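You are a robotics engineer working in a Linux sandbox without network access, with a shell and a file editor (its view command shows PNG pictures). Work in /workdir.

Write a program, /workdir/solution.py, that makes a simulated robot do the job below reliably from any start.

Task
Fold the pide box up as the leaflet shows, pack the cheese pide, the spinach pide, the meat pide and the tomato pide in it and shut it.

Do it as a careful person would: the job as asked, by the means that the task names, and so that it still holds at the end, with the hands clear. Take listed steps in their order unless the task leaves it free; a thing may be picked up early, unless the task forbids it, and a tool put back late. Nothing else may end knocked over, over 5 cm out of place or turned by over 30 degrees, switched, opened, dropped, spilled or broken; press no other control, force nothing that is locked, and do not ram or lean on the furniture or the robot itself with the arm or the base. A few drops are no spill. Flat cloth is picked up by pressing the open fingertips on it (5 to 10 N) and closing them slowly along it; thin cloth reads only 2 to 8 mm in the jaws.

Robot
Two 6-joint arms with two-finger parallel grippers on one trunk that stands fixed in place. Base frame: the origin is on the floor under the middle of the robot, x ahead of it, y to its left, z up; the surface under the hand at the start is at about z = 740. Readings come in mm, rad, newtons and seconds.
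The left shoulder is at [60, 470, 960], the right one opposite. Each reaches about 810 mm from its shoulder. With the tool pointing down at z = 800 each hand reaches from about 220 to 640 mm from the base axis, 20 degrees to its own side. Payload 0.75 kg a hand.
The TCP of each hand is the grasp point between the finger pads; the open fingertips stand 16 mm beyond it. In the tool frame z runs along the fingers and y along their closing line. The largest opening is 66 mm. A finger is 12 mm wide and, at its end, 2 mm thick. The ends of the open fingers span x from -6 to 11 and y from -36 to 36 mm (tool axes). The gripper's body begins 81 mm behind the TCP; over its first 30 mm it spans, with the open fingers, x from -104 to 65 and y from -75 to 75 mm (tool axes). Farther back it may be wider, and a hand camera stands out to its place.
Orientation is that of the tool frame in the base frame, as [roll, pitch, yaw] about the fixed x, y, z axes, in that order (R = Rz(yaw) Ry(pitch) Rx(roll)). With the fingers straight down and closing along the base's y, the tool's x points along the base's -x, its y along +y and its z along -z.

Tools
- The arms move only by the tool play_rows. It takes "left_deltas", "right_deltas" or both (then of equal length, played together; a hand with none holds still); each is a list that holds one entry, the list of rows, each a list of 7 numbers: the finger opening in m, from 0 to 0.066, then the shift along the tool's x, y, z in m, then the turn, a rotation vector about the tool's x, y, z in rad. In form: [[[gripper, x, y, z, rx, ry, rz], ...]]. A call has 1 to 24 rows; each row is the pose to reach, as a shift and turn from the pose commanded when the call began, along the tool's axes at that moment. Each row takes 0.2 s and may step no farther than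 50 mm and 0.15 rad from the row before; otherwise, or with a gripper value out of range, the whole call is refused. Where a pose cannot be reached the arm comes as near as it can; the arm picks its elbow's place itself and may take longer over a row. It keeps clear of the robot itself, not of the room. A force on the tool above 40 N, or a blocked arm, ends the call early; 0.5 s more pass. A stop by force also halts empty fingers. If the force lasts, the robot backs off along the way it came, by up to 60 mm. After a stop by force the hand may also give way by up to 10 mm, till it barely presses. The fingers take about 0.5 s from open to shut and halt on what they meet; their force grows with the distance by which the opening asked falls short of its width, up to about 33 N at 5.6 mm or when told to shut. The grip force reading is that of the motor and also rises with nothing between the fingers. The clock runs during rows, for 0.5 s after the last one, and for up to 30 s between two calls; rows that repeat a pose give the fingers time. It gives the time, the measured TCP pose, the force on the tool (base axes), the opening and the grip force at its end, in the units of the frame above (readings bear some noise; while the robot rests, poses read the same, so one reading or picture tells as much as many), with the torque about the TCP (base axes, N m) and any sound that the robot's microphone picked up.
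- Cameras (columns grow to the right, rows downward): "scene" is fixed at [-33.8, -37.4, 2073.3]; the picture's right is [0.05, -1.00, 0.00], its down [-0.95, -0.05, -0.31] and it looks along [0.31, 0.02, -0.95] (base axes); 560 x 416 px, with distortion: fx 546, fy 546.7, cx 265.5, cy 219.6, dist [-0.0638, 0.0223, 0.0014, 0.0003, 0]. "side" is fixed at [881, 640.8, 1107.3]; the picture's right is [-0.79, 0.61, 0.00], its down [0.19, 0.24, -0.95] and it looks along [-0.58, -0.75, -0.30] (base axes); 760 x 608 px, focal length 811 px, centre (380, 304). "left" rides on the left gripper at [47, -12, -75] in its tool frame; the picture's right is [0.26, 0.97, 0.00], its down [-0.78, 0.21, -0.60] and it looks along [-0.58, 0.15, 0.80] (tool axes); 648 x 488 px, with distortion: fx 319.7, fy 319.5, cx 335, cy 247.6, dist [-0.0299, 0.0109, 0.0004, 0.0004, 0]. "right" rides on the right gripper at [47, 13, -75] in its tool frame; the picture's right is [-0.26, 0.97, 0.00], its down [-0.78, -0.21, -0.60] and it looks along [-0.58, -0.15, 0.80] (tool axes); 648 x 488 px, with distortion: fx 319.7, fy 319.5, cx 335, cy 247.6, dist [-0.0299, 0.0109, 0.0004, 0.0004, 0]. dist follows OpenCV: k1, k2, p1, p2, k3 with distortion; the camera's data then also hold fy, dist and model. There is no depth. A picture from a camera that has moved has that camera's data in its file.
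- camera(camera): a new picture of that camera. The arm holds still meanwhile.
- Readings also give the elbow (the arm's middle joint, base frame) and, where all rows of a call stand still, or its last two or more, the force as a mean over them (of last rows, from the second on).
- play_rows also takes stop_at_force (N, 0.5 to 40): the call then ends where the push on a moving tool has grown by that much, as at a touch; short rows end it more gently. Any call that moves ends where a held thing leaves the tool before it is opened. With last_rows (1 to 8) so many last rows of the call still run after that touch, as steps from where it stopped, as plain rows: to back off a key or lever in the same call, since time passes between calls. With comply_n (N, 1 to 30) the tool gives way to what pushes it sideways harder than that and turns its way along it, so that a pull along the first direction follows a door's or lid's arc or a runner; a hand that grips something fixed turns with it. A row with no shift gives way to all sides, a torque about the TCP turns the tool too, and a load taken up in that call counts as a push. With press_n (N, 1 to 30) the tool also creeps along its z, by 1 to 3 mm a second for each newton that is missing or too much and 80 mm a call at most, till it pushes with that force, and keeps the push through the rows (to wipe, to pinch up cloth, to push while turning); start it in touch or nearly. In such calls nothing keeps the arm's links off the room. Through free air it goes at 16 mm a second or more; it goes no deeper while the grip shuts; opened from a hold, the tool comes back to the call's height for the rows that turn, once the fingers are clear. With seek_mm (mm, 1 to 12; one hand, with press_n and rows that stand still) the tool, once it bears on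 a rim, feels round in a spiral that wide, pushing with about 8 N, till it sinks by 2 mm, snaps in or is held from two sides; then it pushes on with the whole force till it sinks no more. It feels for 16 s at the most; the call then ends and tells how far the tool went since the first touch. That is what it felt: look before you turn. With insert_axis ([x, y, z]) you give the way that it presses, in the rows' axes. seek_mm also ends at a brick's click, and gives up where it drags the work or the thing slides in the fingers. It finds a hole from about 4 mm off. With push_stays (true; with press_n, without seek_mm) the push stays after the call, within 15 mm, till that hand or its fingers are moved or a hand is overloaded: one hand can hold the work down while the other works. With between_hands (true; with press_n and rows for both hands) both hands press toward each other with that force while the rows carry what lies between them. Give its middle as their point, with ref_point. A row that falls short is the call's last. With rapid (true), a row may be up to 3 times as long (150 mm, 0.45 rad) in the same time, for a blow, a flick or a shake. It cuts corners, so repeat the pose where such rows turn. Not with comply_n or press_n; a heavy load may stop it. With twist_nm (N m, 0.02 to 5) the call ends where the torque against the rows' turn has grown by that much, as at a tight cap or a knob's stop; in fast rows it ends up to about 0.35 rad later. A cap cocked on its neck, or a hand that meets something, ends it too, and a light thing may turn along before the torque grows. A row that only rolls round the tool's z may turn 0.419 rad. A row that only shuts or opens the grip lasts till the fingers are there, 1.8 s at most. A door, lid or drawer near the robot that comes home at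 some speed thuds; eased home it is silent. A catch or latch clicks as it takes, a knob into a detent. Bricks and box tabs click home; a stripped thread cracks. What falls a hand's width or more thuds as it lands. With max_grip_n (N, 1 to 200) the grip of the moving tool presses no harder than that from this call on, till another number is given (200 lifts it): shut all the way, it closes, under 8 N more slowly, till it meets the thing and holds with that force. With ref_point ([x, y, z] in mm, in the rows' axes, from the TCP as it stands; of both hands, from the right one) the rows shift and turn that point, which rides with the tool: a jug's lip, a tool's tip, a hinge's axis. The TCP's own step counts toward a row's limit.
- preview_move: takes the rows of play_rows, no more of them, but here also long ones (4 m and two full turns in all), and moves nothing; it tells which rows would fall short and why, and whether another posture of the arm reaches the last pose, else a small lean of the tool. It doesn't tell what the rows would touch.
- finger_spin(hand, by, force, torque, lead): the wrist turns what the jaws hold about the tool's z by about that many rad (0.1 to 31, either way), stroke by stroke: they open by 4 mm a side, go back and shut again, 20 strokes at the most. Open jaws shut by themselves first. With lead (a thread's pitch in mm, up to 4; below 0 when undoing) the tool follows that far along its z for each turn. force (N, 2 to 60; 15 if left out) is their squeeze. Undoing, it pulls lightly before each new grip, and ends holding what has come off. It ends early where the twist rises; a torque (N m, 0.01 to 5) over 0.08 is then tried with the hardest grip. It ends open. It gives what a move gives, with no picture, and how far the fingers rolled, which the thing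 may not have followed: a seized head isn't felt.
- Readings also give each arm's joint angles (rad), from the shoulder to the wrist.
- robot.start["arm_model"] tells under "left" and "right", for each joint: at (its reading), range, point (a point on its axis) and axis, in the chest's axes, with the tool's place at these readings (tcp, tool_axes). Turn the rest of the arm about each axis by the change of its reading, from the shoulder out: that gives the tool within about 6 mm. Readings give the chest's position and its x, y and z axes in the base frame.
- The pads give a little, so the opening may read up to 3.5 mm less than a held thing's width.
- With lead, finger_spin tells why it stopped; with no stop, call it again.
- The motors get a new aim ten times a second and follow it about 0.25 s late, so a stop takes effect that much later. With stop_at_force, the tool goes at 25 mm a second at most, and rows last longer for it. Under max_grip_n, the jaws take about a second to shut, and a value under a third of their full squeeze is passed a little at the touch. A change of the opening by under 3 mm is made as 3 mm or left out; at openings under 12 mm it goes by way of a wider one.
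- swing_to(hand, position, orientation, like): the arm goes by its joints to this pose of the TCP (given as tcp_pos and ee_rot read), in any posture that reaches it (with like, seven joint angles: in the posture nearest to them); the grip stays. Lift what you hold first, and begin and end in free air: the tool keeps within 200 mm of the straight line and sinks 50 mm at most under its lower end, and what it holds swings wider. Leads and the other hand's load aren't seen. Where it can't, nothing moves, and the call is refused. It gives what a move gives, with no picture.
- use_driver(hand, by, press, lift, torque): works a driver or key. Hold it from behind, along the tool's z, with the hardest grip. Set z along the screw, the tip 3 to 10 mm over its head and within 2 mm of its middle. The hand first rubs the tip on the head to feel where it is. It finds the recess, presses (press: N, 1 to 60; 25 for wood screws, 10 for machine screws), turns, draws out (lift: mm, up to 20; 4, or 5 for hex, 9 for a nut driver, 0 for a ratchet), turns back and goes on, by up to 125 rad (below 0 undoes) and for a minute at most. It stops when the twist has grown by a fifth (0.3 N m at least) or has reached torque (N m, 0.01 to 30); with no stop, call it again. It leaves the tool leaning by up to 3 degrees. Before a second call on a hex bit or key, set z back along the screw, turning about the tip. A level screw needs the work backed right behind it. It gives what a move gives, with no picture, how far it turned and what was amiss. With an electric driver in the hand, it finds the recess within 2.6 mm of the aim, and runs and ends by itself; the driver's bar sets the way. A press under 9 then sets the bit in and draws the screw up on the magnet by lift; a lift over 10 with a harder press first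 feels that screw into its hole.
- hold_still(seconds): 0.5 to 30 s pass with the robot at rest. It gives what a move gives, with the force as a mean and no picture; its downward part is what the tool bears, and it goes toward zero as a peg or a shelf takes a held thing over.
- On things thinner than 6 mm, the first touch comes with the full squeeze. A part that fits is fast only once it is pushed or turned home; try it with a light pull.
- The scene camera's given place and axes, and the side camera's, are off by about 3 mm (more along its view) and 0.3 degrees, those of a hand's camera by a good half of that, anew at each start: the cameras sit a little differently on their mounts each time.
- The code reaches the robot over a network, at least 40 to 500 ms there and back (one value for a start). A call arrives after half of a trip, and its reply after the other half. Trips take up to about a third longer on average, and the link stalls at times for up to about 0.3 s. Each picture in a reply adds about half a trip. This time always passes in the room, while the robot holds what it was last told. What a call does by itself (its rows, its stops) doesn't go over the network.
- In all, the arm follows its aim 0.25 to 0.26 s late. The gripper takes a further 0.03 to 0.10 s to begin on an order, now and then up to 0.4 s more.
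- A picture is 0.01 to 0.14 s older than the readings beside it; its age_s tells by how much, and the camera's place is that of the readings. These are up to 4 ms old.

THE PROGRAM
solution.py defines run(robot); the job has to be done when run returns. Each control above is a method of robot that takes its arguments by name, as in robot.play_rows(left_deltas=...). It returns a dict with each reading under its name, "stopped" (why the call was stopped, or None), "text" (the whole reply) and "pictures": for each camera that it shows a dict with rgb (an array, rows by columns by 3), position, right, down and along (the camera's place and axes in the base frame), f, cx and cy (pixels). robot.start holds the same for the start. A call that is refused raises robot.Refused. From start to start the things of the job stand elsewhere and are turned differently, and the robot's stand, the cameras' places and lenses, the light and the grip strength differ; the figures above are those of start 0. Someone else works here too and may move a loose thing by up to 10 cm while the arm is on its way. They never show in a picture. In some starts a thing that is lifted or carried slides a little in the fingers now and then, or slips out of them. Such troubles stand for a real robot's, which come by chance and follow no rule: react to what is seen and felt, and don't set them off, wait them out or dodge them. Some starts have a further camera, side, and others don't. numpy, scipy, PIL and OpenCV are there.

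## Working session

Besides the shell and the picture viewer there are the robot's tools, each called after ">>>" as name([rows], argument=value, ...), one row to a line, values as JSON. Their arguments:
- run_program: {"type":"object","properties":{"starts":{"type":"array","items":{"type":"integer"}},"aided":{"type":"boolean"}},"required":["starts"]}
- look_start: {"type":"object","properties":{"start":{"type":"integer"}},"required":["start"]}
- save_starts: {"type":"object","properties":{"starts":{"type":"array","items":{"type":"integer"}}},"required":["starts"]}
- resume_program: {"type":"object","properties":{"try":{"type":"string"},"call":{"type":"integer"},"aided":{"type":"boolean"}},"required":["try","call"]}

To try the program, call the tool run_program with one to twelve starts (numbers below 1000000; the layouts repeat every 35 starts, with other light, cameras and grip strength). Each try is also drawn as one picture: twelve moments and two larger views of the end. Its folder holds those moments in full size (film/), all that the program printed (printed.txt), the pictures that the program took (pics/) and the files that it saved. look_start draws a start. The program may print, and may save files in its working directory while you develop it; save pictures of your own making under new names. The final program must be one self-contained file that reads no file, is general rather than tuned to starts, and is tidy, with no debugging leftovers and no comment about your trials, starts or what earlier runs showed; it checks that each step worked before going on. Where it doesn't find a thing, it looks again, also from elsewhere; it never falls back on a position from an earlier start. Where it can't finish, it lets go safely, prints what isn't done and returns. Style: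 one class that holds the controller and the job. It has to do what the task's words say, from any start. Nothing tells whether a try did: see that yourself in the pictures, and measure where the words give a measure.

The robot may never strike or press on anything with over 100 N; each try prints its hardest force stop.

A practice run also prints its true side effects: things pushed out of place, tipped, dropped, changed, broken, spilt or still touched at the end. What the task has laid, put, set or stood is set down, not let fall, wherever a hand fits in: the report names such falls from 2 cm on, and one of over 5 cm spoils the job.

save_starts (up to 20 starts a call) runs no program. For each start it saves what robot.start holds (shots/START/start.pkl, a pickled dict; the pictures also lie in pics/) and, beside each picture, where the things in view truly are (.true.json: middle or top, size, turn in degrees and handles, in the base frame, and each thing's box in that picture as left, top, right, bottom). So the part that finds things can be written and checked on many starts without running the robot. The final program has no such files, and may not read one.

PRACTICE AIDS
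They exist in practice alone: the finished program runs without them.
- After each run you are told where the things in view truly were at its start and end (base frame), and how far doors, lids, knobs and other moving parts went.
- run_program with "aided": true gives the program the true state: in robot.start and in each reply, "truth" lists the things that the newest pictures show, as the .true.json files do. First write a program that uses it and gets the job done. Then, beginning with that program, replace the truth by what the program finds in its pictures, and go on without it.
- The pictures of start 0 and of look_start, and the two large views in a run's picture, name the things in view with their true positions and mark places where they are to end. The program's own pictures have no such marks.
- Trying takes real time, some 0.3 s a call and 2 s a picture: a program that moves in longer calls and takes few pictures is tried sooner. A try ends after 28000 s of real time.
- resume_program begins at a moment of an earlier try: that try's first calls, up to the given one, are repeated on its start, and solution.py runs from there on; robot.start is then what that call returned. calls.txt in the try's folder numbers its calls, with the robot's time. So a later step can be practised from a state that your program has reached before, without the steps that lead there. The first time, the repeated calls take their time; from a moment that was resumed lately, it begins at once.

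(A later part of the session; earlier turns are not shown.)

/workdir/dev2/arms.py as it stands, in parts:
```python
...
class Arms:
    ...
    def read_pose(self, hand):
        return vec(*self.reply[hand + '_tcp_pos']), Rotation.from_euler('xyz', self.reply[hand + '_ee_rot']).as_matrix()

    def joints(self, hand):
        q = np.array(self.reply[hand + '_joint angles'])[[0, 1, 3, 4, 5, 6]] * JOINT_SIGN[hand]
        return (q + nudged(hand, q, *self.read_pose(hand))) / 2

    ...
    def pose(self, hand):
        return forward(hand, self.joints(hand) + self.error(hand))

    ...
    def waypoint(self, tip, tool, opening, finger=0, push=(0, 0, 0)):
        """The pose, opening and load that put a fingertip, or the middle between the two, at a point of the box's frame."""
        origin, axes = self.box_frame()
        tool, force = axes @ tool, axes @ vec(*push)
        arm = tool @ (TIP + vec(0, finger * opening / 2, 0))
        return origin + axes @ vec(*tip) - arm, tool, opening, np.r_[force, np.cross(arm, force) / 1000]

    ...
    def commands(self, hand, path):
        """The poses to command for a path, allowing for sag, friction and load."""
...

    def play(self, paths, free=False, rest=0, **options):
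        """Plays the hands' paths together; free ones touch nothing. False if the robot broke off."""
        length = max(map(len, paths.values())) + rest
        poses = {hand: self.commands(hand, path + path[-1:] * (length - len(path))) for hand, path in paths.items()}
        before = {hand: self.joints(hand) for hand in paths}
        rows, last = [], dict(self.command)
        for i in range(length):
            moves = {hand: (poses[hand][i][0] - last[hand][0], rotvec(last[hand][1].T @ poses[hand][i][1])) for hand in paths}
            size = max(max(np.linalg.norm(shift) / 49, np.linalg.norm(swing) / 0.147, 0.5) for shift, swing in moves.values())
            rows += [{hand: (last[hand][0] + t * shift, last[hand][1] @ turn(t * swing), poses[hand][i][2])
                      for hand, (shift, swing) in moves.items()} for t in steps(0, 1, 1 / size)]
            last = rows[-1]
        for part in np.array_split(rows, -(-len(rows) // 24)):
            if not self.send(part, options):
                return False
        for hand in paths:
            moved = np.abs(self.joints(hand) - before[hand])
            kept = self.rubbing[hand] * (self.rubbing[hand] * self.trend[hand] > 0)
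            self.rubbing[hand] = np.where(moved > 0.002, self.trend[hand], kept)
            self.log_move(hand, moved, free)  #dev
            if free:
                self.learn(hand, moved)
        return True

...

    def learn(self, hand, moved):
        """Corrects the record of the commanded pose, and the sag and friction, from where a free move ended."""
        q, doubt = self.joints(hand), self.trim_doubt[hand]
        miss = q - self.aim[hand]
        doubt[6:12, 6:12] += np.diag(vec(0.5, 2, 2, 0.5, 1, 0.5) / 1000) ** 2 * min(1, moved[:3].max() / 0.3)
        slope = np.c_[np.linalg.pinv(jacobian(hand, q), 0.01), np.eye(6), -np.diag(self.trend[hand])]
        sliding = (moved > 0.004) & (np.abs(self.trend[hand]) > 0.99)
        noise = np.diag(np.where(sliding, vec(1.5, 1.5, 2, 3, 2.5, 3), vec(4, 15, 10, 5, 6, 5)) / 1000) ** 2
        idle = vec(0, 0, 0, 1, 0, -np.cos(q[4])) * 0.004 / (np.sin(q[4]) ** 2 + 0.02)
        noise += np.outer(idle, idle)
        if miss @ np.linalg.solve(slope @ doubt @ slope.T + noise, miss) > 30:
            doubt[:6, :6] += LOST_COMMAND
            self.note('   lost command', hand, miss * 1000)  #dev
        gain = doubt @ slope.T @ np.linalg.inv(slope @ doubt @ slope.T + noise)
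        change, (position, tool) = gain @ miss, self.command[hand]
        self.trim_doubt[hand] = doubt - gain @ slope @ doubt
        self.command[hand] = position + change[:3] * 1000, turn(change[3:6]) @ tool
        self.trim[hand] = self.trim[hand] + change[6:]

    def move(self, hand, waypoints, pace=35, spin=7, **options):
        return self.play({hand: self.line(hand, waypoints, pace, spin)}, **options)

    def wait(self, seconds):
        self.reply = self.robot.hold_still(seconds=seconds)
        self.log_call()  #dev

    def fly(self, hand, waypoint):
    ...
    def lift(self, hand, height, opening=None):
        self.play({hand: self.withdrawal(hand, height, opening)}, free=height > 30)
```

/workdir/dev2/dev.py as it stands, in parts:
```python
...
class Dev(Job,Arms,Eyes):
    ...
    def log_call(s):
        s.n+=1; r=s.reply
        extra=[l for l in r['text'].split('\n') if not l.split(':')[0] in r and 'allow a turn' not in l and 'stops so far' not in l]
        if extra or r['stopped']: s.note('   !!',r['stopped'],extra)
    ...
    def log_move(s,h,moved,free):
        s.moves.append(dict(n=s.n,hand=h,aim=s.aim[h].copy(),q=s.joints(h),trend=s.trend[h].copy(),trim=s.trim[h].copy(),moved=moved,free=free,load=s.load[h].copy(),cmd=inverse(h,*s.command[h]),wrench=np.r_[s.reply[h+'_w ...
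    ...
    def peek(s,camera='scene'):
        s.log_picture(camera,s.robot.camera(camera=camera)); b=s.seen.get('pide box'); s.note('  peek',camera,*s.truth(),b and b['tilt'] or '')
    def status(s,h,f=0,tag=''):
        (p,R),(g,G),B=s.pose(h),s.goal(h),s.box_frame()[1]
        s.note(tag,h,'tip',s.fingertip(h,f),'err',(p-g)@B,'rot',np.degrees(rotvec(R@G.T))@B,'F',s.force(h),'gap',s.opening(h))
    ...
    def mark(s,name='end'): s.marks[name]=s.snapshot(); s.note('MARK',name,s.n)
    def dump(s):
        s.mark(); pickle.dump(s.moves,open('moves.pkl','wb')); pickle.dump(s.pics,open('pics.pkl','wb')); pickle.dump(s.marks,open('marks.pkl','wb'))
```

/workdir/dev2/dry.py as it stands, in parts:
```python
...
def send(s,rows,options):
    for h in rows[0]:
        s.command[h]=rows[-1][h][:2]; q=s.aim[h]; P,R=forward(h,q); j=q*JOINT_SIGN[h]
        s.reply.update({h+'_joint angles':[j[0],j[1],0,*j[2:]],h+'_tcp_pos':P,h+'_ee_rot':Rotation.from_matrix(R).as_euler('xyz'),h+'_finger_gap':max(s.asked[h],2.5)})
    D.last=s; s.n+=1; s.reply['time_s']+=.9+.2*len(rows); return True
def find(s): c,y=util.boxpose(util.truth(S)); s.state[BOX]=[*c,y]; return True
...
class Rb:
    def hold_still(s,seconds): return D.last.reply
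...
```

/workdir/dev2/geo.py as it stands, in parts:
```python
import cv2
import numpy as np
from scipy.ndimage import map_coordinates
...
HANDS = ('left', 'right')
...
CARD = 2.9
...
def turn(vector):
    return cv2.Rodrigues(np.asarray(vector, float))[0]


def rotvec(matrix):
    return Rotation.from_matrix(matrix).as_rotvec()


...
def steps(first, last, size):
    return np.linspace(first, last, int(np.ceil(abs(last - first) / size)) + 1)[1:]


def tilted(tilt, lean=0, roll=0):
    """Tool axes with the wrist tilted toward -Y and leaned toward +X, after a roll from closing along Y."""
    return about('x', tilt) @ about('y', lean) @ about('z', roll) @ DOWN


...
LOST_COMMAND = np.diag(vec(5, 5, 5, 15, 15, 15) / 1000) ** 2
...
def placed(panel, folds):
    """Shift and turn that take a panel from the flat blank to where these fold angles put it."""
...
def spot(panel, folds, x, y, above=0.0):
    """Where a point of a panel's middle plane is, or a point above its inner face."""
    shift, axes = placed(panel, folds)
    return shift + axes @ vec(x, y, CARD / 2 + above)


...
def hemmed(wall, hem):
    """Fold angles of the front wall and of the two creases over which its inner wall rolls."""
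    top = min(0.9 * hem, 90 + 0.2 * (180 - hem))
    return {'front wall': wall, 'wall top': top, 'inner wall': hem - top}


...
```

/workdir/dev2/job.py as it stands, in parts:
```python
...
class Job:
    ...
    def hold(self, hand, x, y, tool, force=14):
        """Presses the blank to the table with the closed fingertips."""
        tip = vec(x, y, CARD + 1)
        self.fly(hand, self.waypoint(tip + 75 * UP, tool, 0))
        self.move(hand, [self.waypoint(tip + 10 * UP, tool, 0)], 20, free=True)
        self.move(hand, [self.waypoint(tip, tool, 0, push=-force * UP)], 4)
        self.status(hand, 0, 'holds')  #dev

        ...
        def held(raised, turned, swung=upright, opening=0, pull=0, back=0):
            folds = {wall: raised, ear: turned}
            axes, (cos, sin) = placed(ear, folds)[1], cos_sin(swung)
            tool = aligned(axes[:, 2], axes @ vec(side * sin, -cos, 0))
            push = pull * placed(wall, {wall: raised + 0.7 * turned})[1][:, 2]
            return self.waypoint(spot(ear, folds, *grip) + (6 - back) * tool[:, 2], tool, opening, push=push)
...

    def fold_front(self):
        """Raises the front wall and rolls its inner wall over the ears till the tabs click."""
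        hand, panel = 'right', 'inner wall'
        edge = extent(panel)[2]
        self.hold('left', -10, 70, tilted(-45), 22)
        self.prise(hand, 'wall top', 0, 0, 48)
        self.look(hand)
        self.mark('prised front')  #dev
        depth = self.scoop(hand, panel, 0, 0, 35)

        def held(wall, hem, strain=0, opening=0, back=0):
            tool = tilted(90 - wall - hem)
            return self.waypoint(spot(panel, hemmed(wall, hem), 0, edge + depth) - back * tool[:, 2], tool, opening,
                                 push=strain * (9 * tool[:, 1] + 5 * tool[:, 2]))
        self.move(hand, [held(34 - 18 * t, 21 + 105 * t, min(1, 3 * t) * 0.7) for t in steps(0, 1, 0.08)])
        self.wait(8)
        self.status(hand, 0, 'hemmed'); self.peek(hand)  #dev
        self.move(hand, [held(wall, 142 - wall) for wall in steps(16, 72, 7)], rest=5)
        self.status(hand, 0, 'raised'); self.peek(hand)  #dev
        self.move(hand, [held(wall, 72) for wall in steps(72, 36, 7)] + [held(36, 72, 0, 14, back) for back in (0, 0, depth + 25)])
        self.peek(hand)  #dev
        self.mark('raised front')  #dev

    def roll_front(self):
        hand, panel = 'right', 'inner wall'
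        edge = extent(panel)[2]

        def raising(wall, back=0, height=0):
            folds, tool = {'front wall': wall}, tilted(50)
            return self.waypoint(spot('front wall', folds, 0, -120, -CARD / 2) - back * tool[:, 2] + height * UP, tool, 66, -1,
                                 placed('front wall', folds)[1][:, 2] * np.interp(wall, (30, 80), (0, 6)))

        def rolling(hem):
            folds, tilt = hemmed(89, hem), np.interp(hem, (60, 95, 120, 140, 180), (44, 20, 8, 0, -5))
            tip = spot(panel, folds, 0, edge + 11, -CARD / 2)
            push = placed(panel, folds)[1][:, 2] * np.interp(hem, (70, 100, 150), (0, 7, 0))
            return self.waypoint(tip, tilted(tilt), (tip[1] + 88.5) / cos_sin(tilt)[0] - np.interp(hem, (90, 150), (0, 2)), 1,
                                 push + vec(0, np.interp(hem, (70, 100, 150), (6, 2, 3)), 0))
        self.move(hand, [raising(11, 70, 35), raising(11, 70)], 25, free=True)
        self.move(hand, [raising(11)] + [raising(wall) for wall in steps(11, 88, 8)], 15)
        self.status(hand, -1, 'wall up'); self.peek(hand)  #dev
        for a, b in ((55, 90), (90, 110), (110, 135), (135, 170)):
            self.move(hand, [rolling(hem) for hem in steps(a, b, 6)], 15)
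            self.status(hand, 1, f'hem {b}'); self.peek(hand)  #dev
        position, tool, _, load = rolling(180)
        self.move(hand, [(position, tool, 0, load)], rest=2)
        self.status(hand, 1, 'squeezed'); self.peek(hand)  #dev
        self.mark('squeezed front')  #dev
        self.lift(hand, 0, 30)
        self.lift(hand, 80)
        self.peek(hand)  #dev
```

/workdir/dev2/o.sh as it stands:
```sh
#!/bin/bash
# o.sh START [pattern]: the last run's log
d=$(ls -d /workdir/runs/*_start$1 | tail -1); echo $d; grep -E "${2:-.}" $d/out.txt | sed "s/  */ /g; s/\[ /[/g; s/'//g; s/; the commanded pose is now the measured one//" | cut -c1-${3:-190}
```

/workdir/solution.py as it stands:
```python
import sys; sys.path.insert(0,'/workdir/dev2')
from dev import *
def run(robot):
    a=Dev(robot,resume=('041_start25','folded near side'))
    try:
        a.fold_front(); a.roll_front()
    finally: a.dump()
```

```bash
cd /workdir; python3 - <<'E'
p='dev2/arms.py'; s=open(p).read()
a=s.index("    def play("); b=s.index("    def learn(")
s=s[:a]+'''    def play(self, paths, free=False, rest=0, carrying=False, **options):
        """Plays the hands' paths together; free ones touch nothing. False if the robot broke off.

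        The robot also stops when card passes out from between the jaws; that matters only when carrying."""
        length = max(map(len, paths.values())) + rest
        poses = {hand: self.commands(hand, path + path[-1:] * (length - len(path))) for hand, path in paths.items()}
        before = {hand: self.joints(hand) for hand in paths}
        rows, restarts = [{hand: poses[hand][i] for hand in paths} for i in range(length)], 0
        while rows:
            rows = self.within_limits(rows)
            count = -(-len(rows) // -(-len(rows) // 24))
            stopped = self.send(rows[:count], options)
            if stopped and 'left the tool' in stopped and not carrying and restarts < 5:
                count, restarts = int(re.search(r'\\d+|$', stopped)[0] or count) - 1, restarts + 1
            elif stopped:
                for hand in paths:
                    self.aim[hand], self.load[hand] = self.joints(hand), np.zeros(6)
                return False
            rows = rows[count:]
        for hand in paths:
            moved = np.abs(self.joints(hand) - before[hand])
            kept = self.rubbing[hand] * (self.rubbing[hand] * self.trend[hand] > 0)
            self.rubbing[hand] = np.where(moved > 0.002, self.trend[hand], kept)
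            self.log_move(hand, moved, free)  #dev
            if free:
                self.learn(hand, moved)
        return True

    def within_limits(self, targets):
        """Rows that lead through these poses in steps that the robot accepts."""
        rows, last = [], self.command
        for target in targets:
            moves = {hand: (pose[0] - last[hand][0], rotvec(last[hand][1].T @ pose[1])) for hand, pose in target.items()}
            size = max(max(np.linalg.norm(shift) / 49, np.linalg.norm(swing) / 0.147, 0.5) for shift, swing in moves.values())
            rows += [{hand: (last[hand][0] + t * shift, last[hand][1] @ turn(t * swing), target[hand][2])
                      for hand, (shift, swing) in moves.items()} for t in steps(0, 1, 1 / size)]
            last = target
        return rows

    def send(self, rows, options):
        """One call of play_rows. Gives the reason if it ended early."""
        deltas = {}
        for hand in rows[0]:
            position, tool = self.command[hand]
            deltas[hand + '_deltas'] = [[[float(np.clip(row[hand][2], 0, 66)) / 1000, *(row[hand][0] - position) @ tool / 1000,
                                          *rotvec(tool.T @ row[hand][1])] for row in rows]]
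            self.command[hand] = rows[-1][hand][:2]
            spread = np.eye(18)
            spread[:3, 3:6] = np.cross(np.eye(3), self.command[hand][0] - position).T / 1000
            self.trim_doubt[hand] = spread @ self.trim_doubt[hand] @ spread.T
        self.hear(self.robot.play_rows(**deltas, **options))
        stopped = self.reply['stopped']
        if stopped or 'out of reach' in self.reply['text']:
            for hand in HANDS if stopped else rows[0]:
                self.command[hand] = self.read_pose(hand)
                self.trim_doubt[hand][:6, :6] += LOST_COMMAND / 25
            for hand in set(HANDS) - set(rows[0]):
                if stopped and self.load[hand].any():
                    self.play({hand: [(self.aim[hand], self.asked[hand], self.load[hand])]})
            return stopped or 'out of reach'

    def hear(self, reply):
        self.reply = reply
        self.clicked = getattr(self, 'clicked', False) or 'click' in reply['text']
        self.log_call()  #dev

'''+s[b:]
s=s.replace('''        self.reply = self.robot.hold_still(seconds=seconds)
        self.log_call()  #dev
''','''        self.hear(self.robot.hold_still(seconds=seconds))
''')
open(p,'w').write(s)
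p='dev2/geo.py'; s=open(p).read()
s=s.replace("import cv2\n","import re\n\nimport cv2\n",1)
s=s.replace("    top = min(0.9 * hem, 90 + 0.2 * (180 - hem))\n","    top = np.interp(hem, (0, 94, 162, 170, 180), (0, 85, 85, 74, 70))\n")
open(p,'w').write(s)
p='dev2/dry.py'; s=open(p).read()
s=s.replace("len(rows); return True","len(rows)")
open(p,'w').write(s)
p='dev2/job.py'; s=open(p).read()
a=s.index("        self.move(hand, [held(34 - 18 * t"); b=s.index("        self.mark('raised front')")
s=s[:a]+'''        self.move(hand, [held(34 + 4 * t, 21 + 73 * t, min(1, 3 * t) * 0.7) for t in steps(0, 1, 0.1)])
        self.status(hand, 0, 'hemmed'); self.peek(hand)  #dev
        self.move(hand, [held(wall, 132 - wall) for wall in steps(38, 80, 7)], rest=3)
        self.status(hand, 0, 'raised'); self.peek(hand)  #dev
        self.move(hand, [held(wall, 50) for wall in steps(80, 38, 7)] + [held(38, 50, 0, 14, back) for back in (0, 0, depth + 25)])
        self.peek(hand)  #dev
'''+s[b:]
s=s.replace('''            folds, tool = {'front wall': wall}, tilted(50)
            return self.waypoint(spot('front wall', folds, 0, -120, -CARD / 2)''','''            folds, tool = {'front wall': wall}, tilted(np.interp(wall, (40, 80), (50, 66)))
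            return self.waypoint(spot('front wall', folds, 0, -122, -CARD / 2)''')
s=s.replace("np.interp(hem, (60, 95, 120, 140, 180), (44, 20, 8, 0, -5))","np.interp(hem, (40, 60, 95, 120, 140), (58, 44, 21, 8, 0))")
s=s.replace("tip = spot(panel, folds, 0, edge + 11, -CARD / 2)\n            push = placed(panel, folds)[1][:, 2] * np.interp(hem, (70, 100, 150), (0, 7, 0))","tip = spot(panel, folds, 0, edge + 9, -CARD / 2)\n            push = placed(panel, folds)[1][:, 2] * np.interp(hem, (50, 100, 150), (0, 5, 0))")
s=s.replace("np.interp(hem, (70, 100, 150), (6, 2, 3))","np.interp(hem, (50, 100, 150), (5, 2, 3))")
s=s.replace("((55, 90), (90, 110), (110, 135), (135, 170))","((34, 90), (90, 135), (135, 160), (160, 176))").replace("raising(11,","raising(14,").replace("raising(11)","raising(14)").replace("steps(11, 88, 8)","steps(14, 88, 8)")
s=s[:s.index("        self.lift(hand, 0, 30)")]
open(p,'w').write(s)
E
python3 dev2/dry.py
```

```text
[110 206s] MARK prised front 110
[117 227s] MARK raised front 117
[124 244s] MARK squeezed front 124
time 243.99999999999997 calls 124
```

```bash
cd /workdir; python3 - <<'E'
p='dev2/job.py'; s=open(p).read()
s=s.replace("def fold_front(self):","def fold_front(self, skip=False):")
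a=s.index("        self.hold('left', -10, 70"); b=s.index("        self.mark('prised front')")
s=s[:a]+"        if not skip:\n"+''.join('    '+l+'\n' for l in s[a:b].splitlines())+s[b:]
open(p,'w').write(s)
E
cat > solution.py <<'E'
import sys; sys.path.insert(0,'/workdir/dev2')
from dev import *
def run(robot):
    a=Dev(robot,resume=('042_start25','prised front'))
    try:
        a.fold_front(True); a.roll_front()
    finally: a.dump()
E
python3 dev2/dry.py
```

```text
[114 210s] MARK prised front 114
[121 231s] MARK raised front 121
[128 248s] MARK squeezed front 128
time 247.7 calls 128
```

>>> resume_program(try="042_start25", call=114, aided=true)

```text
start 25: the program ran to its end; ended at 251 s after 23 calls; force stops 0; side effects: pide box is still touched; pide box front is still touched; pide box inner is still touched; picture: runs/043_start25/film.png
truly, at the start (base frame, mm): pide box middle [354.0, -22.0, 741.0], turned 13.0 degrees; cheese pide middle [562.0, -204.0, 763.0], turned 90.0 degrees; pide box inside top [353.0, -21.0, 743.0], turned 13.0 degrees; spinach pide middle [569.0, -50.0, 762.0], turned 85.0 degrees; meat pide middle [576.0, 103.0, 762.0], turned 89.0 degrees; tomato pide middle [584.0, 257.0, 763.0], turned 84.0 degrees; pide box wall top middle [385.0, -157.0, 741.0], turned to -0.0 degrees (shut 90.0, open 0.0); pide box inner wall middle [392.0, -183.0, 741.0], turned to -0.0 degrees (shut 90.0, open 0.0); pide box front wall middle [379.0, -130.0, 741.0], turned to -0.0 degrees (shut 90.0, open 0.0); pide box left front ear middle [248.0, -163.0, 741.0], turned to -0.0 degrees (shut 90.0, open 0.0); pide box right front ear middle [511.0, -101.0, 741.0], turned to -0.0 degrees (shut 90.0, open 0.0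); pide box left side middle [222.0, -53.0, 741.0], turned to 0.0 degrees (shut 90.0, open 0.0); pide box back wall middle [328.0, 86.0, 741.0], turned to -0.0 degrees (shut 90.0, open 0.0); pide box right side middle [486.0, 9.0, 741.0], turned to 0.0 degrees (shut 90.0, open 0.0); pide box lid middle [304.0, 188.0, 741.0], turned to 0.0 degrees (shut 90.0, open 0.0); pide box right back ear middle [460.0, 116.0, 741.0], turned to 0.0 degrees (shut 90.0, open 0.0)
truly, at the end (base frame, mm): pide box middle [344.0, -74.0, 741.0], turned 6.0 degrees; cheese pide middle [562.0, -204.0, 763.0], turned 90.0 degrees; pide box inside top [344.0, -73.0, 743.0], turned 6.0 degrees; spinach pide middle [569.0, -50.0, 762.0], turned 85.0 degrees; meat pide middle [576.0, 103.0, 762.0], turned 89.0 degrees; tomato pide middle [584.0, 257.0, 763.0], turned 84.0 degrees; pide box wall top middle [354.0, -158.0, 789.0], turned to 96.9 degrees (shut 90.0, open 0.0); pide box inner wall middle [352.0, -146.0, 767.0], turned to 61.7 degrees (shut 90.0, open 0.0); pide box front wall middle [354.0, -161.0, 766.0], turned to 89.0 degrees (shut 90.0, open 0.0); pide box back wall middle [332.0, 36.0, 742.0], turned to 0.3 degrees (shut 90.0, open 0.0); pide box right front ear middle [435.0, -148.0, 765.0], turned to 89.6 degrees (shut 90.0, open 0.0); pide box left front ear middle [272.0, -166.0, 765.0], turned to 89.6 degrees (shut 90.0, open 0.0); pide box left back ear middle [217.0, 22.0, 765.0], turned to -8.9 degrees (shut 90.0, open 0.0); pide box right back ear middle [447.0, 48.0, 765.0], turned to -8.5 degrees (shut 90.0, open 0.0); pide box right side middle [455.0, -62.0, 766.0], turned to 90.5 degrees (shut 90.0, open 0.0); pide box left side middle [234.0, -87.0, 766.0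], turned to 90.5 degrees (shut 90.0, open 0.0)
truly, parts that move: pide box wall top turns from 90 (shut) to 0 (open) degrees: -0 at the start, -0 to 98.4 on the way, 96.9 at the end; pide box inner wall turns from 90 (shut) to 0 (open) degrees: -0 at the start, -0 to 61.7 on the way, 61.7 at the end; pide box front wall turns from 90 (shut) to 0 (open) degrees: -0 at the start, -0.3 to 90.8 on the way, 89 at the end; pide box left front ear turns from 90 (shut) to 0 (open) degrees: -0 at the start, -0 to 98.2 on the way, 89.6 at the end; pide box right front ear turns from 90 (shut) to 0 (open) degrees: -0 at the start, -0 to 98.2 on the way, 89.6 at the end; pide box left side turns from 90 (shut) to 0 (open) degrees: 0 at the start, 0 to 90.6 on the way, 90.5 at the end; pide box back wall turns from 90 (shut) to 0 (open) degrees: -0 at the start, -0 to 0.6 on the way, 0.3 at the end; pide box right side turns from 90 (shut) to 0 (open) degrees: 0 at the start, 0 to 90.6 on the way, 90.5 at the end
```

```bash
cd /workdir; dev2/o.sh 25 . 200
```

```text
/workdir/runs/043_start25
[114 210s] MARK prised front 114
[116 214s] before edge right tip [0.7 -193.2 2.7] err [0.7 -0. 0.2] rot [-0. 0. -0.] F [-0. -0. -1.5] gap 45.1
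[118 220s] pinched right tip [0.1 -155.1 61.8] err [0.1 -3.8 -1.9] rot [-0.1 0.2 0.1] F [0.7 -2.4 -1.9] gap 2.1
[119 225s] hemmed right tip [-0.7 -98.1 58.8] err [-0.6 -2.1 -5.1] rot [0.1 0.3 -0.1] F [-2.4 -7.3 1.7] gap 2.1
[120 225s] peek right [344. -74.3 6.4] {FW: 27, WT: 91, IW: 14, ns: 86, nfe: 84, nbe: -9, ffe: 82, fbe: -8} 
[121 228s] raised right tip [-0.8 -69.1 78.9] err [-0.6 -2.8 -2.5] rot [-0.4 0.5 -0.2] F [-6.3 -10.9 1.2] gap 2.1
[122 228s] peek right [344.1 -74.3 6.3] {FW: 70, WT: 61, IW: 5, ns: 84, nfe: 86, nbe: -9, ffe: 86, fbe: -8} 
[124 232s] peek right [344.1 -74.4 6.3] {FW: 34, WT: 46, IW: 4, ns: 84, nfe: 84, nbe: -9, ffe: 82, fbe: -8} 
[124 232s] MARK raised front 124
[126 239s] wall up right tip [1.2 -89.4 38.3] err [1.2 -0. 1.4] rot [-0.4 0. -0.2] F [0.7 -4.3 -3.4] gap 66.0
[127 239s] peek right [344.3 -74.2 6.4] {FW: 88, WT: 45, IW: 4, ns: 83, nfe: 92, nbe: -9, ffe: 93, fbe: -8} 
[128 242s] hem 90 right tip [-0.2 -43.3 52.3] err [-0.3 0.9 -0.3] rot [0.2 0.2 -0.4] F [-0.8 -1.6 3.1] gap 48.3
[129 242s] peek right [344.2 -74.3 6.3] {FW: 91, WT: 78, IW: 11, ns: 87, nfe: 98, nbe: -9, fs: 87, ffe: 98, fbe: -8} 
[130 245s] hem 135 right tip [0.4 -51.7 30.2] err [0.3 0.7 4.6] rot [0.2 -0.2 0.1] F [-7.1 -6.9 9.9] gap 35.2
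[131 245s] peek right [344.2 -74.3 6.5] {FW: 91, WT: 98, IW: 26, ns: 91, nfe: 93, nbe: -9, fs: 91, ffe: 93, fbe: -8} 
[132 247s] hem 160 right tip [1.7 -66.4 22.6] err [1.7 -0.2 6.3] rot [0.2 -0.1 0.2] F [-3.8 -5.2 14. ] gap 20.0
[133 247s] peek right [344.4 -74.2 6.4] {FW: 90, WT: 98, IW: 59, ns: 91, nfe: 92, nbe: -9, fs: 91, ffe: 92, fbe: -8} 
[134 249s] hem 176 right tip [1.8 -67.7 22.6] err [1.7 3.9 7.5] rot [0.6 -0.6 0.2] F [0.5 -1.3 7.3] gap 19.3
[135 249s] peek right [344.4 -74.3 6.4] {FW: 90, WT: 97, IW: 60, ns: 90, nfe: 90, nbe: -9, fs: 90, ffe: 90, fbe: -8} 
[136 251s] squeezed right tip [2. -68.4 22.8] err [1.8 4.6 7.7] rot [0.8 -0.8 0.2] F [0.4 0.7 6.2] gap 18.9
[137 251s] peek right [344.3 -74.3 6.4] {FW: 89, WT: 97, IW: 62, ns: 90, nfe: 90, nbe: -9, fs: 90, ffe: 90, fbe: -8} 
[137 251s] MARK squeezed front 137
[137 251s] MARK end 137
```

```bash
cd /workdir/dev2; wc -l *.py; cat geo.py
```

```text
  198 arms.py
   69 dev.py
   18 dry.py
  235 eyes.py
  301 geo.py
  245 job.py
   11 mont.py
   20 t1.py
   15 t2.py
    9 t3.py
   17 t4.py
   12 t5.py
   10 t6.py
 1160 total
import re

import cv2
import numpy as np
from scipy.ndimage import map_coordinates
from scipy.spatial.transform import Rotation

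HANDS = ('left', 'right')
NEAR, FAR = -1, 1
TABLE = 740.0
CARD = 2.9
UP = np.array([0.0, 0.0, 1.0])
DOWN = np.diag([-1.0, 1.0, -1.0])


def vec(*values):
    return np.array(values, float)


def unit(v):
    return v / np.linalg.norm(v, axis=-1, keepdims=True)


def turn(vector):
    return cv2.Rodrigues(np.asarray(vector, float))[0]


def rotvec(matrix):
    return Rotation.from_matrix(matrix).as_rotvec()


def about(axis, degrees):
    return turn(np.eye(3)['xyz'.index(axis)] * np.radians(degrees))


def cos_sin(degrees):
    return np.cos(np.radians(degrees)), np.sin(np.radians(degrees))


def steps(first, last, size):
    return np.linspace(first, last, int(np.ceil(abs(last - first) / size)) + 1)[1:]


def tilted(tilt, lean=0, roll=0):
    """Tool axes with the wrist tilted toward -Y and leaned toward +X, after a roll from closing along Y."""
    return about('x', tilt) @ about('y', lean) @ about('z', roll) @ DOWN


def aligned(closing, back):
    """Tool axes that close along one direction, with the wrist as nearly as may be in another."""
    y = unit(np.array(closing, float))
    z = -unit(back - (back @ y) * y)
    return np.c_[np.cross(y, z), y, z]


# The arms

SHOULDER = {'left': vec(60, 470, 960), 'right': vec(60, -470, 960)}
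JOINT_SIGN = {'left': vec(-1, 1, 1, -1, 1, -1), 'right': vec(1, 1, 1, 1, 1, 1)}
UPPER_ARM, FOREARM, WRIST = vec(59.55, 0, 300), 300.0, 199.7
STIFFNESS = vec(170, 280, 330, 60, 150, 15)
FRICTION = vec(0.15, 0.7, 1.2, 0.18, 0.35, 0.02)
STRAIGHTEST = 0.6
LOST_COMMAND = np.diag(vec(5, 5, 5, 15, 15, 15) / 1000) ** 2
TIP = vec(4.5, 0, 15.5)
FINGER_EDGE = np.array([(-14.12, 3.27, -25), (-0.65, -0.23, 14.83), (9.51, -0.08, 14.83), (15.45, 12.98, -15)])
STAND = np.array([(-300, -620, 766), (181, 620, 841)])


def gripper_balls(opening):
    """Balls that cover the gripper, in its own axes."""
    balls = [(vec(-80, 0, -118), 36), (vec(55, 0, -85), 16), (vec(30, 0, -92), 12)]
    for k in (-1, 1):
        balls += [(vec(3.5 - depth / 9, k * (opening / 2 + 1 + depth / 5), 13 - depth), 6 + depth * 0.37)
                  for depth in range(0, 70, 10)]
        balls += [(vec(-8, k * y, -88), 28) for y in (10, max(30, opening / 2 + 20))]
    return balls


def links(hand, q):
    """Tool position and axes, and each joint's axis and place."""
    waist = turn([0, 0, q[0]])
    upper = waist @ turn([0, q[1], 0])
    fore = upper @ turn([0, q[2], 0])
    rolled = fore @ turn([0, 0, q[3]])
    tool = rolled @ turn([0, q[4], 0]) @ turn([0, 0, q[5]])
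    shoulder = SHOULDER[hand]
    elbow = shoulder + upper @ UPPER_ARM
    wrist = elbow + fore[:, 2] * FOREARM
    axes = np.array([UP, waist[:, 1], waist[:, 1], fore[:, 2], rolled[:, 1], tool[:, 2]])
    return wrist + tool[:, 2] * WRIST, tool, axes, np.array([shoulder, shoulder, elbow, wrist, wrist, wrist])


def forward(hand, q):
    return links(hand, q)[:2]


def inverse(hand, position, tool):
    """Joint angles for a tool pose; the elbow is straightened where the pose is out of reach."""
    wrist = position - tool[:, 2] * WRIST - SHOULDER[hand]
    upper, crook = np.linalg.norm(UPPER_ARM), np.arctan2(UPPER_ARM[0], UPPER_ARM[2])
    bend = np.arccos(np.clip((wrist @ wrist - upper ** 2 - FOREARM ** 2) / (2 * upper * FOREARM), -1, 1))
    waist = np.arctan2(wrist[1], wrist[0])
    lift = (np.arctan2(np.hypot(*wrist[:2]), wrist[2]) - crook
            - np.arctan2(FOREARM * np.sin(bend), upper + FOREARM * np.cos(bend)))
    rest = (turn([0, 0, waist]) @ turn([0, lift + bend + crook, 0])).T @ tool
    return vec(waist, lift, bend + crook, np.arctan2(rest[1, 2], rest[0, 2]),
               np.arccos(np.clip(rest[2, 2], -1, 1)), np.arctan2(rest[2, 1], -rest[2, 0]))


def jacobian(hand, q):
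    position, _, axes, places = links(hand, q)
    return np.vstack([np.cross(axes, position - places).T / 1000, axes.T])


def nudged(hand, q, position, tool):
    """The joint angles near q that give a pose near q's."""
    now, axes = forward(hand, q)
    miss = np.r_[(position - now) / 200, rotvec(tool @ axes.T)]
    slope = jacobian(hand, q) * vec(5, 5, 5, 1, 1, 1)[:, None]
    return q + np.linalg.solve(slope.T @ slope + 0.01 * np.eye(6), slope.T @ miss)


def slack(hand, q):
    """How far each joint sags, and how far it trails its command through friction."""
    _, tool, axes, (shoulder, _, elbow, wrist, *_) = links(hand, q)
    weights = ((0.2 * shoulder + 0.8 * elbow, 7.85), ((elbow + wrist) / 2, 8.83), (wrist + tool[:, 2] * 80, 8.83))
    torque = sum(np.cross(place - shoulder, -weight * UP) @ axes[1] for place, weight in weights) / 1000
    return vec(0, 2.17 * torque - 9, 0.5, 0, 1, 0) / 1000, vec(2.8, 6.9 + 1.71 * abs(torque), 7.8, 2.5, 4.7, 2.5) / 1000


# The blank. Its frame: origin under the middle of the base, X away from the robot, Y toward the lid.

def named(side, part):
    return ('near ' if side == NEAR else 'far ') + part


def cut_blank():
    """Each panel's parent, a point on its crease, the crease's axis, and its outline when flat."""
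    def whole(*half):
        return list(half) + [(-x, y) for x, y in reversed(half)]

    panels = {
        'base': (None, (0, 0), (0, 0), whole((111.5, -86.5), (111.5, 86.7))),
        'front wall': ('base', (0, -86.5), (-1, 0), whole((113.6, -134.4), (113.6, -86.5))),
        'wall top': ('front wall', (0, -134.4), (-1, 0), whole((110, -141.2), (110, -134.4))),
        'inner wall': ('wall top', (0, -141.2), (-1, 0), whole((106, -187), (109.3, -141.2))),
        'back wall': ('base', (0, 86.7), (1, 0), whole((110.3, 86.7), (110.3, 134.7))),
        'lid': ('back wall', (0, 134.7), (1, 0), whole((107, 134.7), (108.5, 297.7))),
        'flap': ('lid', (0, 297.7), (1, 0), whole((103.7, 297.7), (92.3, 337.5))),
    }
    for side in (NEAR, FAR):
        wall = named(side, 'side')
        for part, parent, point, axis, outline in (
                ('side', 'base', (111.5, 0), (0, -side), [(111.5, -83.1), (159.6, -83.1), (159.6, 83.1), (111.5, 83.1)]),
                ('front ear', wall, (0, -83.1), (-1, 0),
                 [(115, -142.6), (146.3, -142.6), (157.7, -121.7), (157.7, -83.1), (115, -83.1)]),
                ('back ear', wall, (0, 83.3), (1, 0),
                 [(113.3, 83.3), (157.3, 83.3), (157.3, 116.7), (147, 137.3), (113.3, 137.3)]),
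                ('wing', 'lid', (107, 0), (0, -side),
                 [(107, 140.7), (115, 142.7), (123.3, 148.3), (132.3, 158.3), (139.7, 170), (146, 184.3),
                  (146.3, 276.3), (107, 290.7)])):
            panels[named(side, part)] = (parent, (side * point[0], point[1]), axis,
                                         [(side * x, y) for x, y in outline[::side]])
    return {name: (parent, vec(*point, CARD / 2), vec(*axis, 0), np.array(outline, float))
            for name, (parent, point, axis, outline) in panels.items()}


PANELS = cut_blank()
CREASES = list(PANELS)[1:]


def placed(panel, folds):
    """Shift and turn that take a panel from the flat blank to where these fold angles put it."""
    parent, point, axis, _ = PANELS[panel]
    if parent is None:
        return np.zeros(3), np.eye(3)
    shift, axes = placed(parent, folds)
    fold = turn(np.radians(folds.get(panel, 0)) * axis)
    return shift + axes @ (point - fold @ point), axes @ fold


def spot(panel, folds, x, y, above=0.0):
    """Where a point of a panel's middle plane is, or a point above its inner face."""
    shift, axes = placed(panel, folds)
    return shift + axes @ vec(x, y, CARD / 2 + above)


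def extent(panel):
    """For a panel whose crease runs along X: the crease's Y, the way the panel points, and its free edge's Y."""
    crease, outline = PANELS[panel][1][1], PANELS['inner wall' if panel == 'wall top' else panel][3]
    way = int(np.sign(crease))
    return crease, way, way * np.max(way * outline[:, 1])


def hemmed(wall, hem):
    """Fold angles of the front wall and of the two creases over which its inner wall rolls."""
    top = np.interp(hem, (0, 94, 162, 170, 180), (0, 85, 85, 74, 70))
    return {'front wall': wall, 'wall top': top, 'inner wall': hem - top}


def bent(panel, angle):
    """Fold angles when a panel is lifted by its edge to this angle with the table."""
    wall = max(0, 0.85 * (angle - 15))
    return hemmed(wall, angle - wall) if panel == 'inner wall' else {panel: angle}


def sprung(peak):
    """The angle to which a crease springs back after it has been folded so far."""
    return 0.57 * (peak - 11)


def along_outline(outline, spacing, margin):
    """Points along the sides of a chain of corners, and the direction of the side at each."""
    points, directions = [], []
    for a, b in zip(outline, outline[1:]):
        length = np.linalg.norm(b - a)
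        for distance in np.arange(margin, length - margin, spacing):
            points.append(a + (b - a) * distance / length)
            directions.append((b - a) / length)
    return np.array(points), np.array(directions)


def rim_samples():
    """Points round every panel: panel number, place on the flat blank and outward direction."""
    found = []
    for number, (name, (_, _, _, outline)) in enumerate(PANELS.items()):
        points, directions = along_outline(np.vstack([outline, outline[:1]]), 4, 2.5)
        for (x, y), (dx, dy) in zip(points, directions):
            on_tab = name == 'inner wall' and dx > 0.9 and 40 < abs(x) < 83
            if not on_tab:
                found.append((number, x, y, CARD / 2, dy, -dx, 0))
    found = np.array(found)
    return found[:, 0].astype(int), found[:, 1:4], found[:, 4:]


RIM_PANEL, RIM_POINT, RIM_OUTWARD = rim_samples()


# The cameras. A view is a camera's axes (right, down, along) and its place.

TINTS = np.arange(-0.3, 0.42, 0.01)
CARD_OVER_TABLE = 0.29


def project(picture, view, points):
    local = (points - view[1]) @ view[0]
    x, y = (local[..., i] / np.maximum(local[..., 2], 1) for i in (0, 1))
    k1, k2, p1, p2, _ = picture.get('dist', np.zeros(5))
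    r2 = np.minimum(x * x + y * y, 4)
    scale = 1 + k1 * r2 + k2 * r2 * r2
    x, y = x * scale + 2 * p1 * x * y + p2 * (r2 + 2 * x * x), y * scale + p1 * (r2 + 2 * y * y) + 2 * p2 * x * y
    return np.stack([picture['f'] * x + picture['cx'], picture.get('fy', picture['f']) * y + picture['cy']], -1)


def rays(picture, view, pixels):
    lens = np.array([[picture['f'], 0, picture['cx']], [0, picture.get('fy', picture['f']), picture['cy']], [0, 0, 1]])
    flat = cv2.undistortPoints(np.reshape(pixels, (-1, 1, 2)).astype(float), lens,
                               vec(*picture.get('dist', np.zeros(5)))).reshape(-1, 2)
    return np.c_[flat, np.ones(len(flat))] @ view[0].T


def at_height(picture, view, pixels, z):
    direction = rays(picture, view, pixels)
    return view[1] + direction * ((z - view[1][2]) / np.minimum(direction[:, 2], -1e-3))[:, None]


def told_view(picture):
    left, _, right = np.linalg.svd(np.array([picture['right'], picture['down'], picture['along']], float).T)
    return left @ right, vec(*picture['position'])


def sample(image, pixels, outside=0.0):
    return map_coordinates(image, [pixels[..., 1], pixels[..., 0]], order=1, cval=outside)


def peak_of(response, offsets):
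    """For each row of responses, the offset of its strongest peak, and that peak's height."""
    top, best = response.max(1), response.argmax(1)
    near = np.abs(np.arange(response.shape[1]) - best[:, None]) < 5
    weight = np.clip(response - 0.6 * top[:, None], 0, None) * near
    return weight @ offsets / (weight.sum(1) + 1e-9), top


# What is estimated: errors of the joint readings (lasting, and of the present posture), of the cameras' mounts,
# the blank's place and turn, and its fold angles.

OFFSET = {'left': slice(0, 6), 'right': slice(6, 12)}
DRIFT = {'left': slice(12, 18), 'right': slice(18, 24)}
MOUNT = {'left': slice(24, 30), 'right': slice(30, 36), 'scene': slice(36, 42)}
BOX = slice(42, 45)
FOLD = {name: 45 + i for i, name in enumerate(CREASES)}
STATES = 45 + len(CREASES)
DRIFT_SIZE = vec(1, 2, 2, 2, 3, 2) / 1000


# The job. Places of the blank are x, y and turn in degrees.

BOARD_NEAREST = 465
WORK_PLACE = {FAR: vec(308, -90, 3), NEAR: vec(345, -80, 4.5)}
SURVEY = ((290, 0, 190, 15, 15, -20), (330, 30, 130, 30, 0, -60), (270, 0, 110, 5, 25, 15), (350, -10, 100, 35, -10, -30))
```

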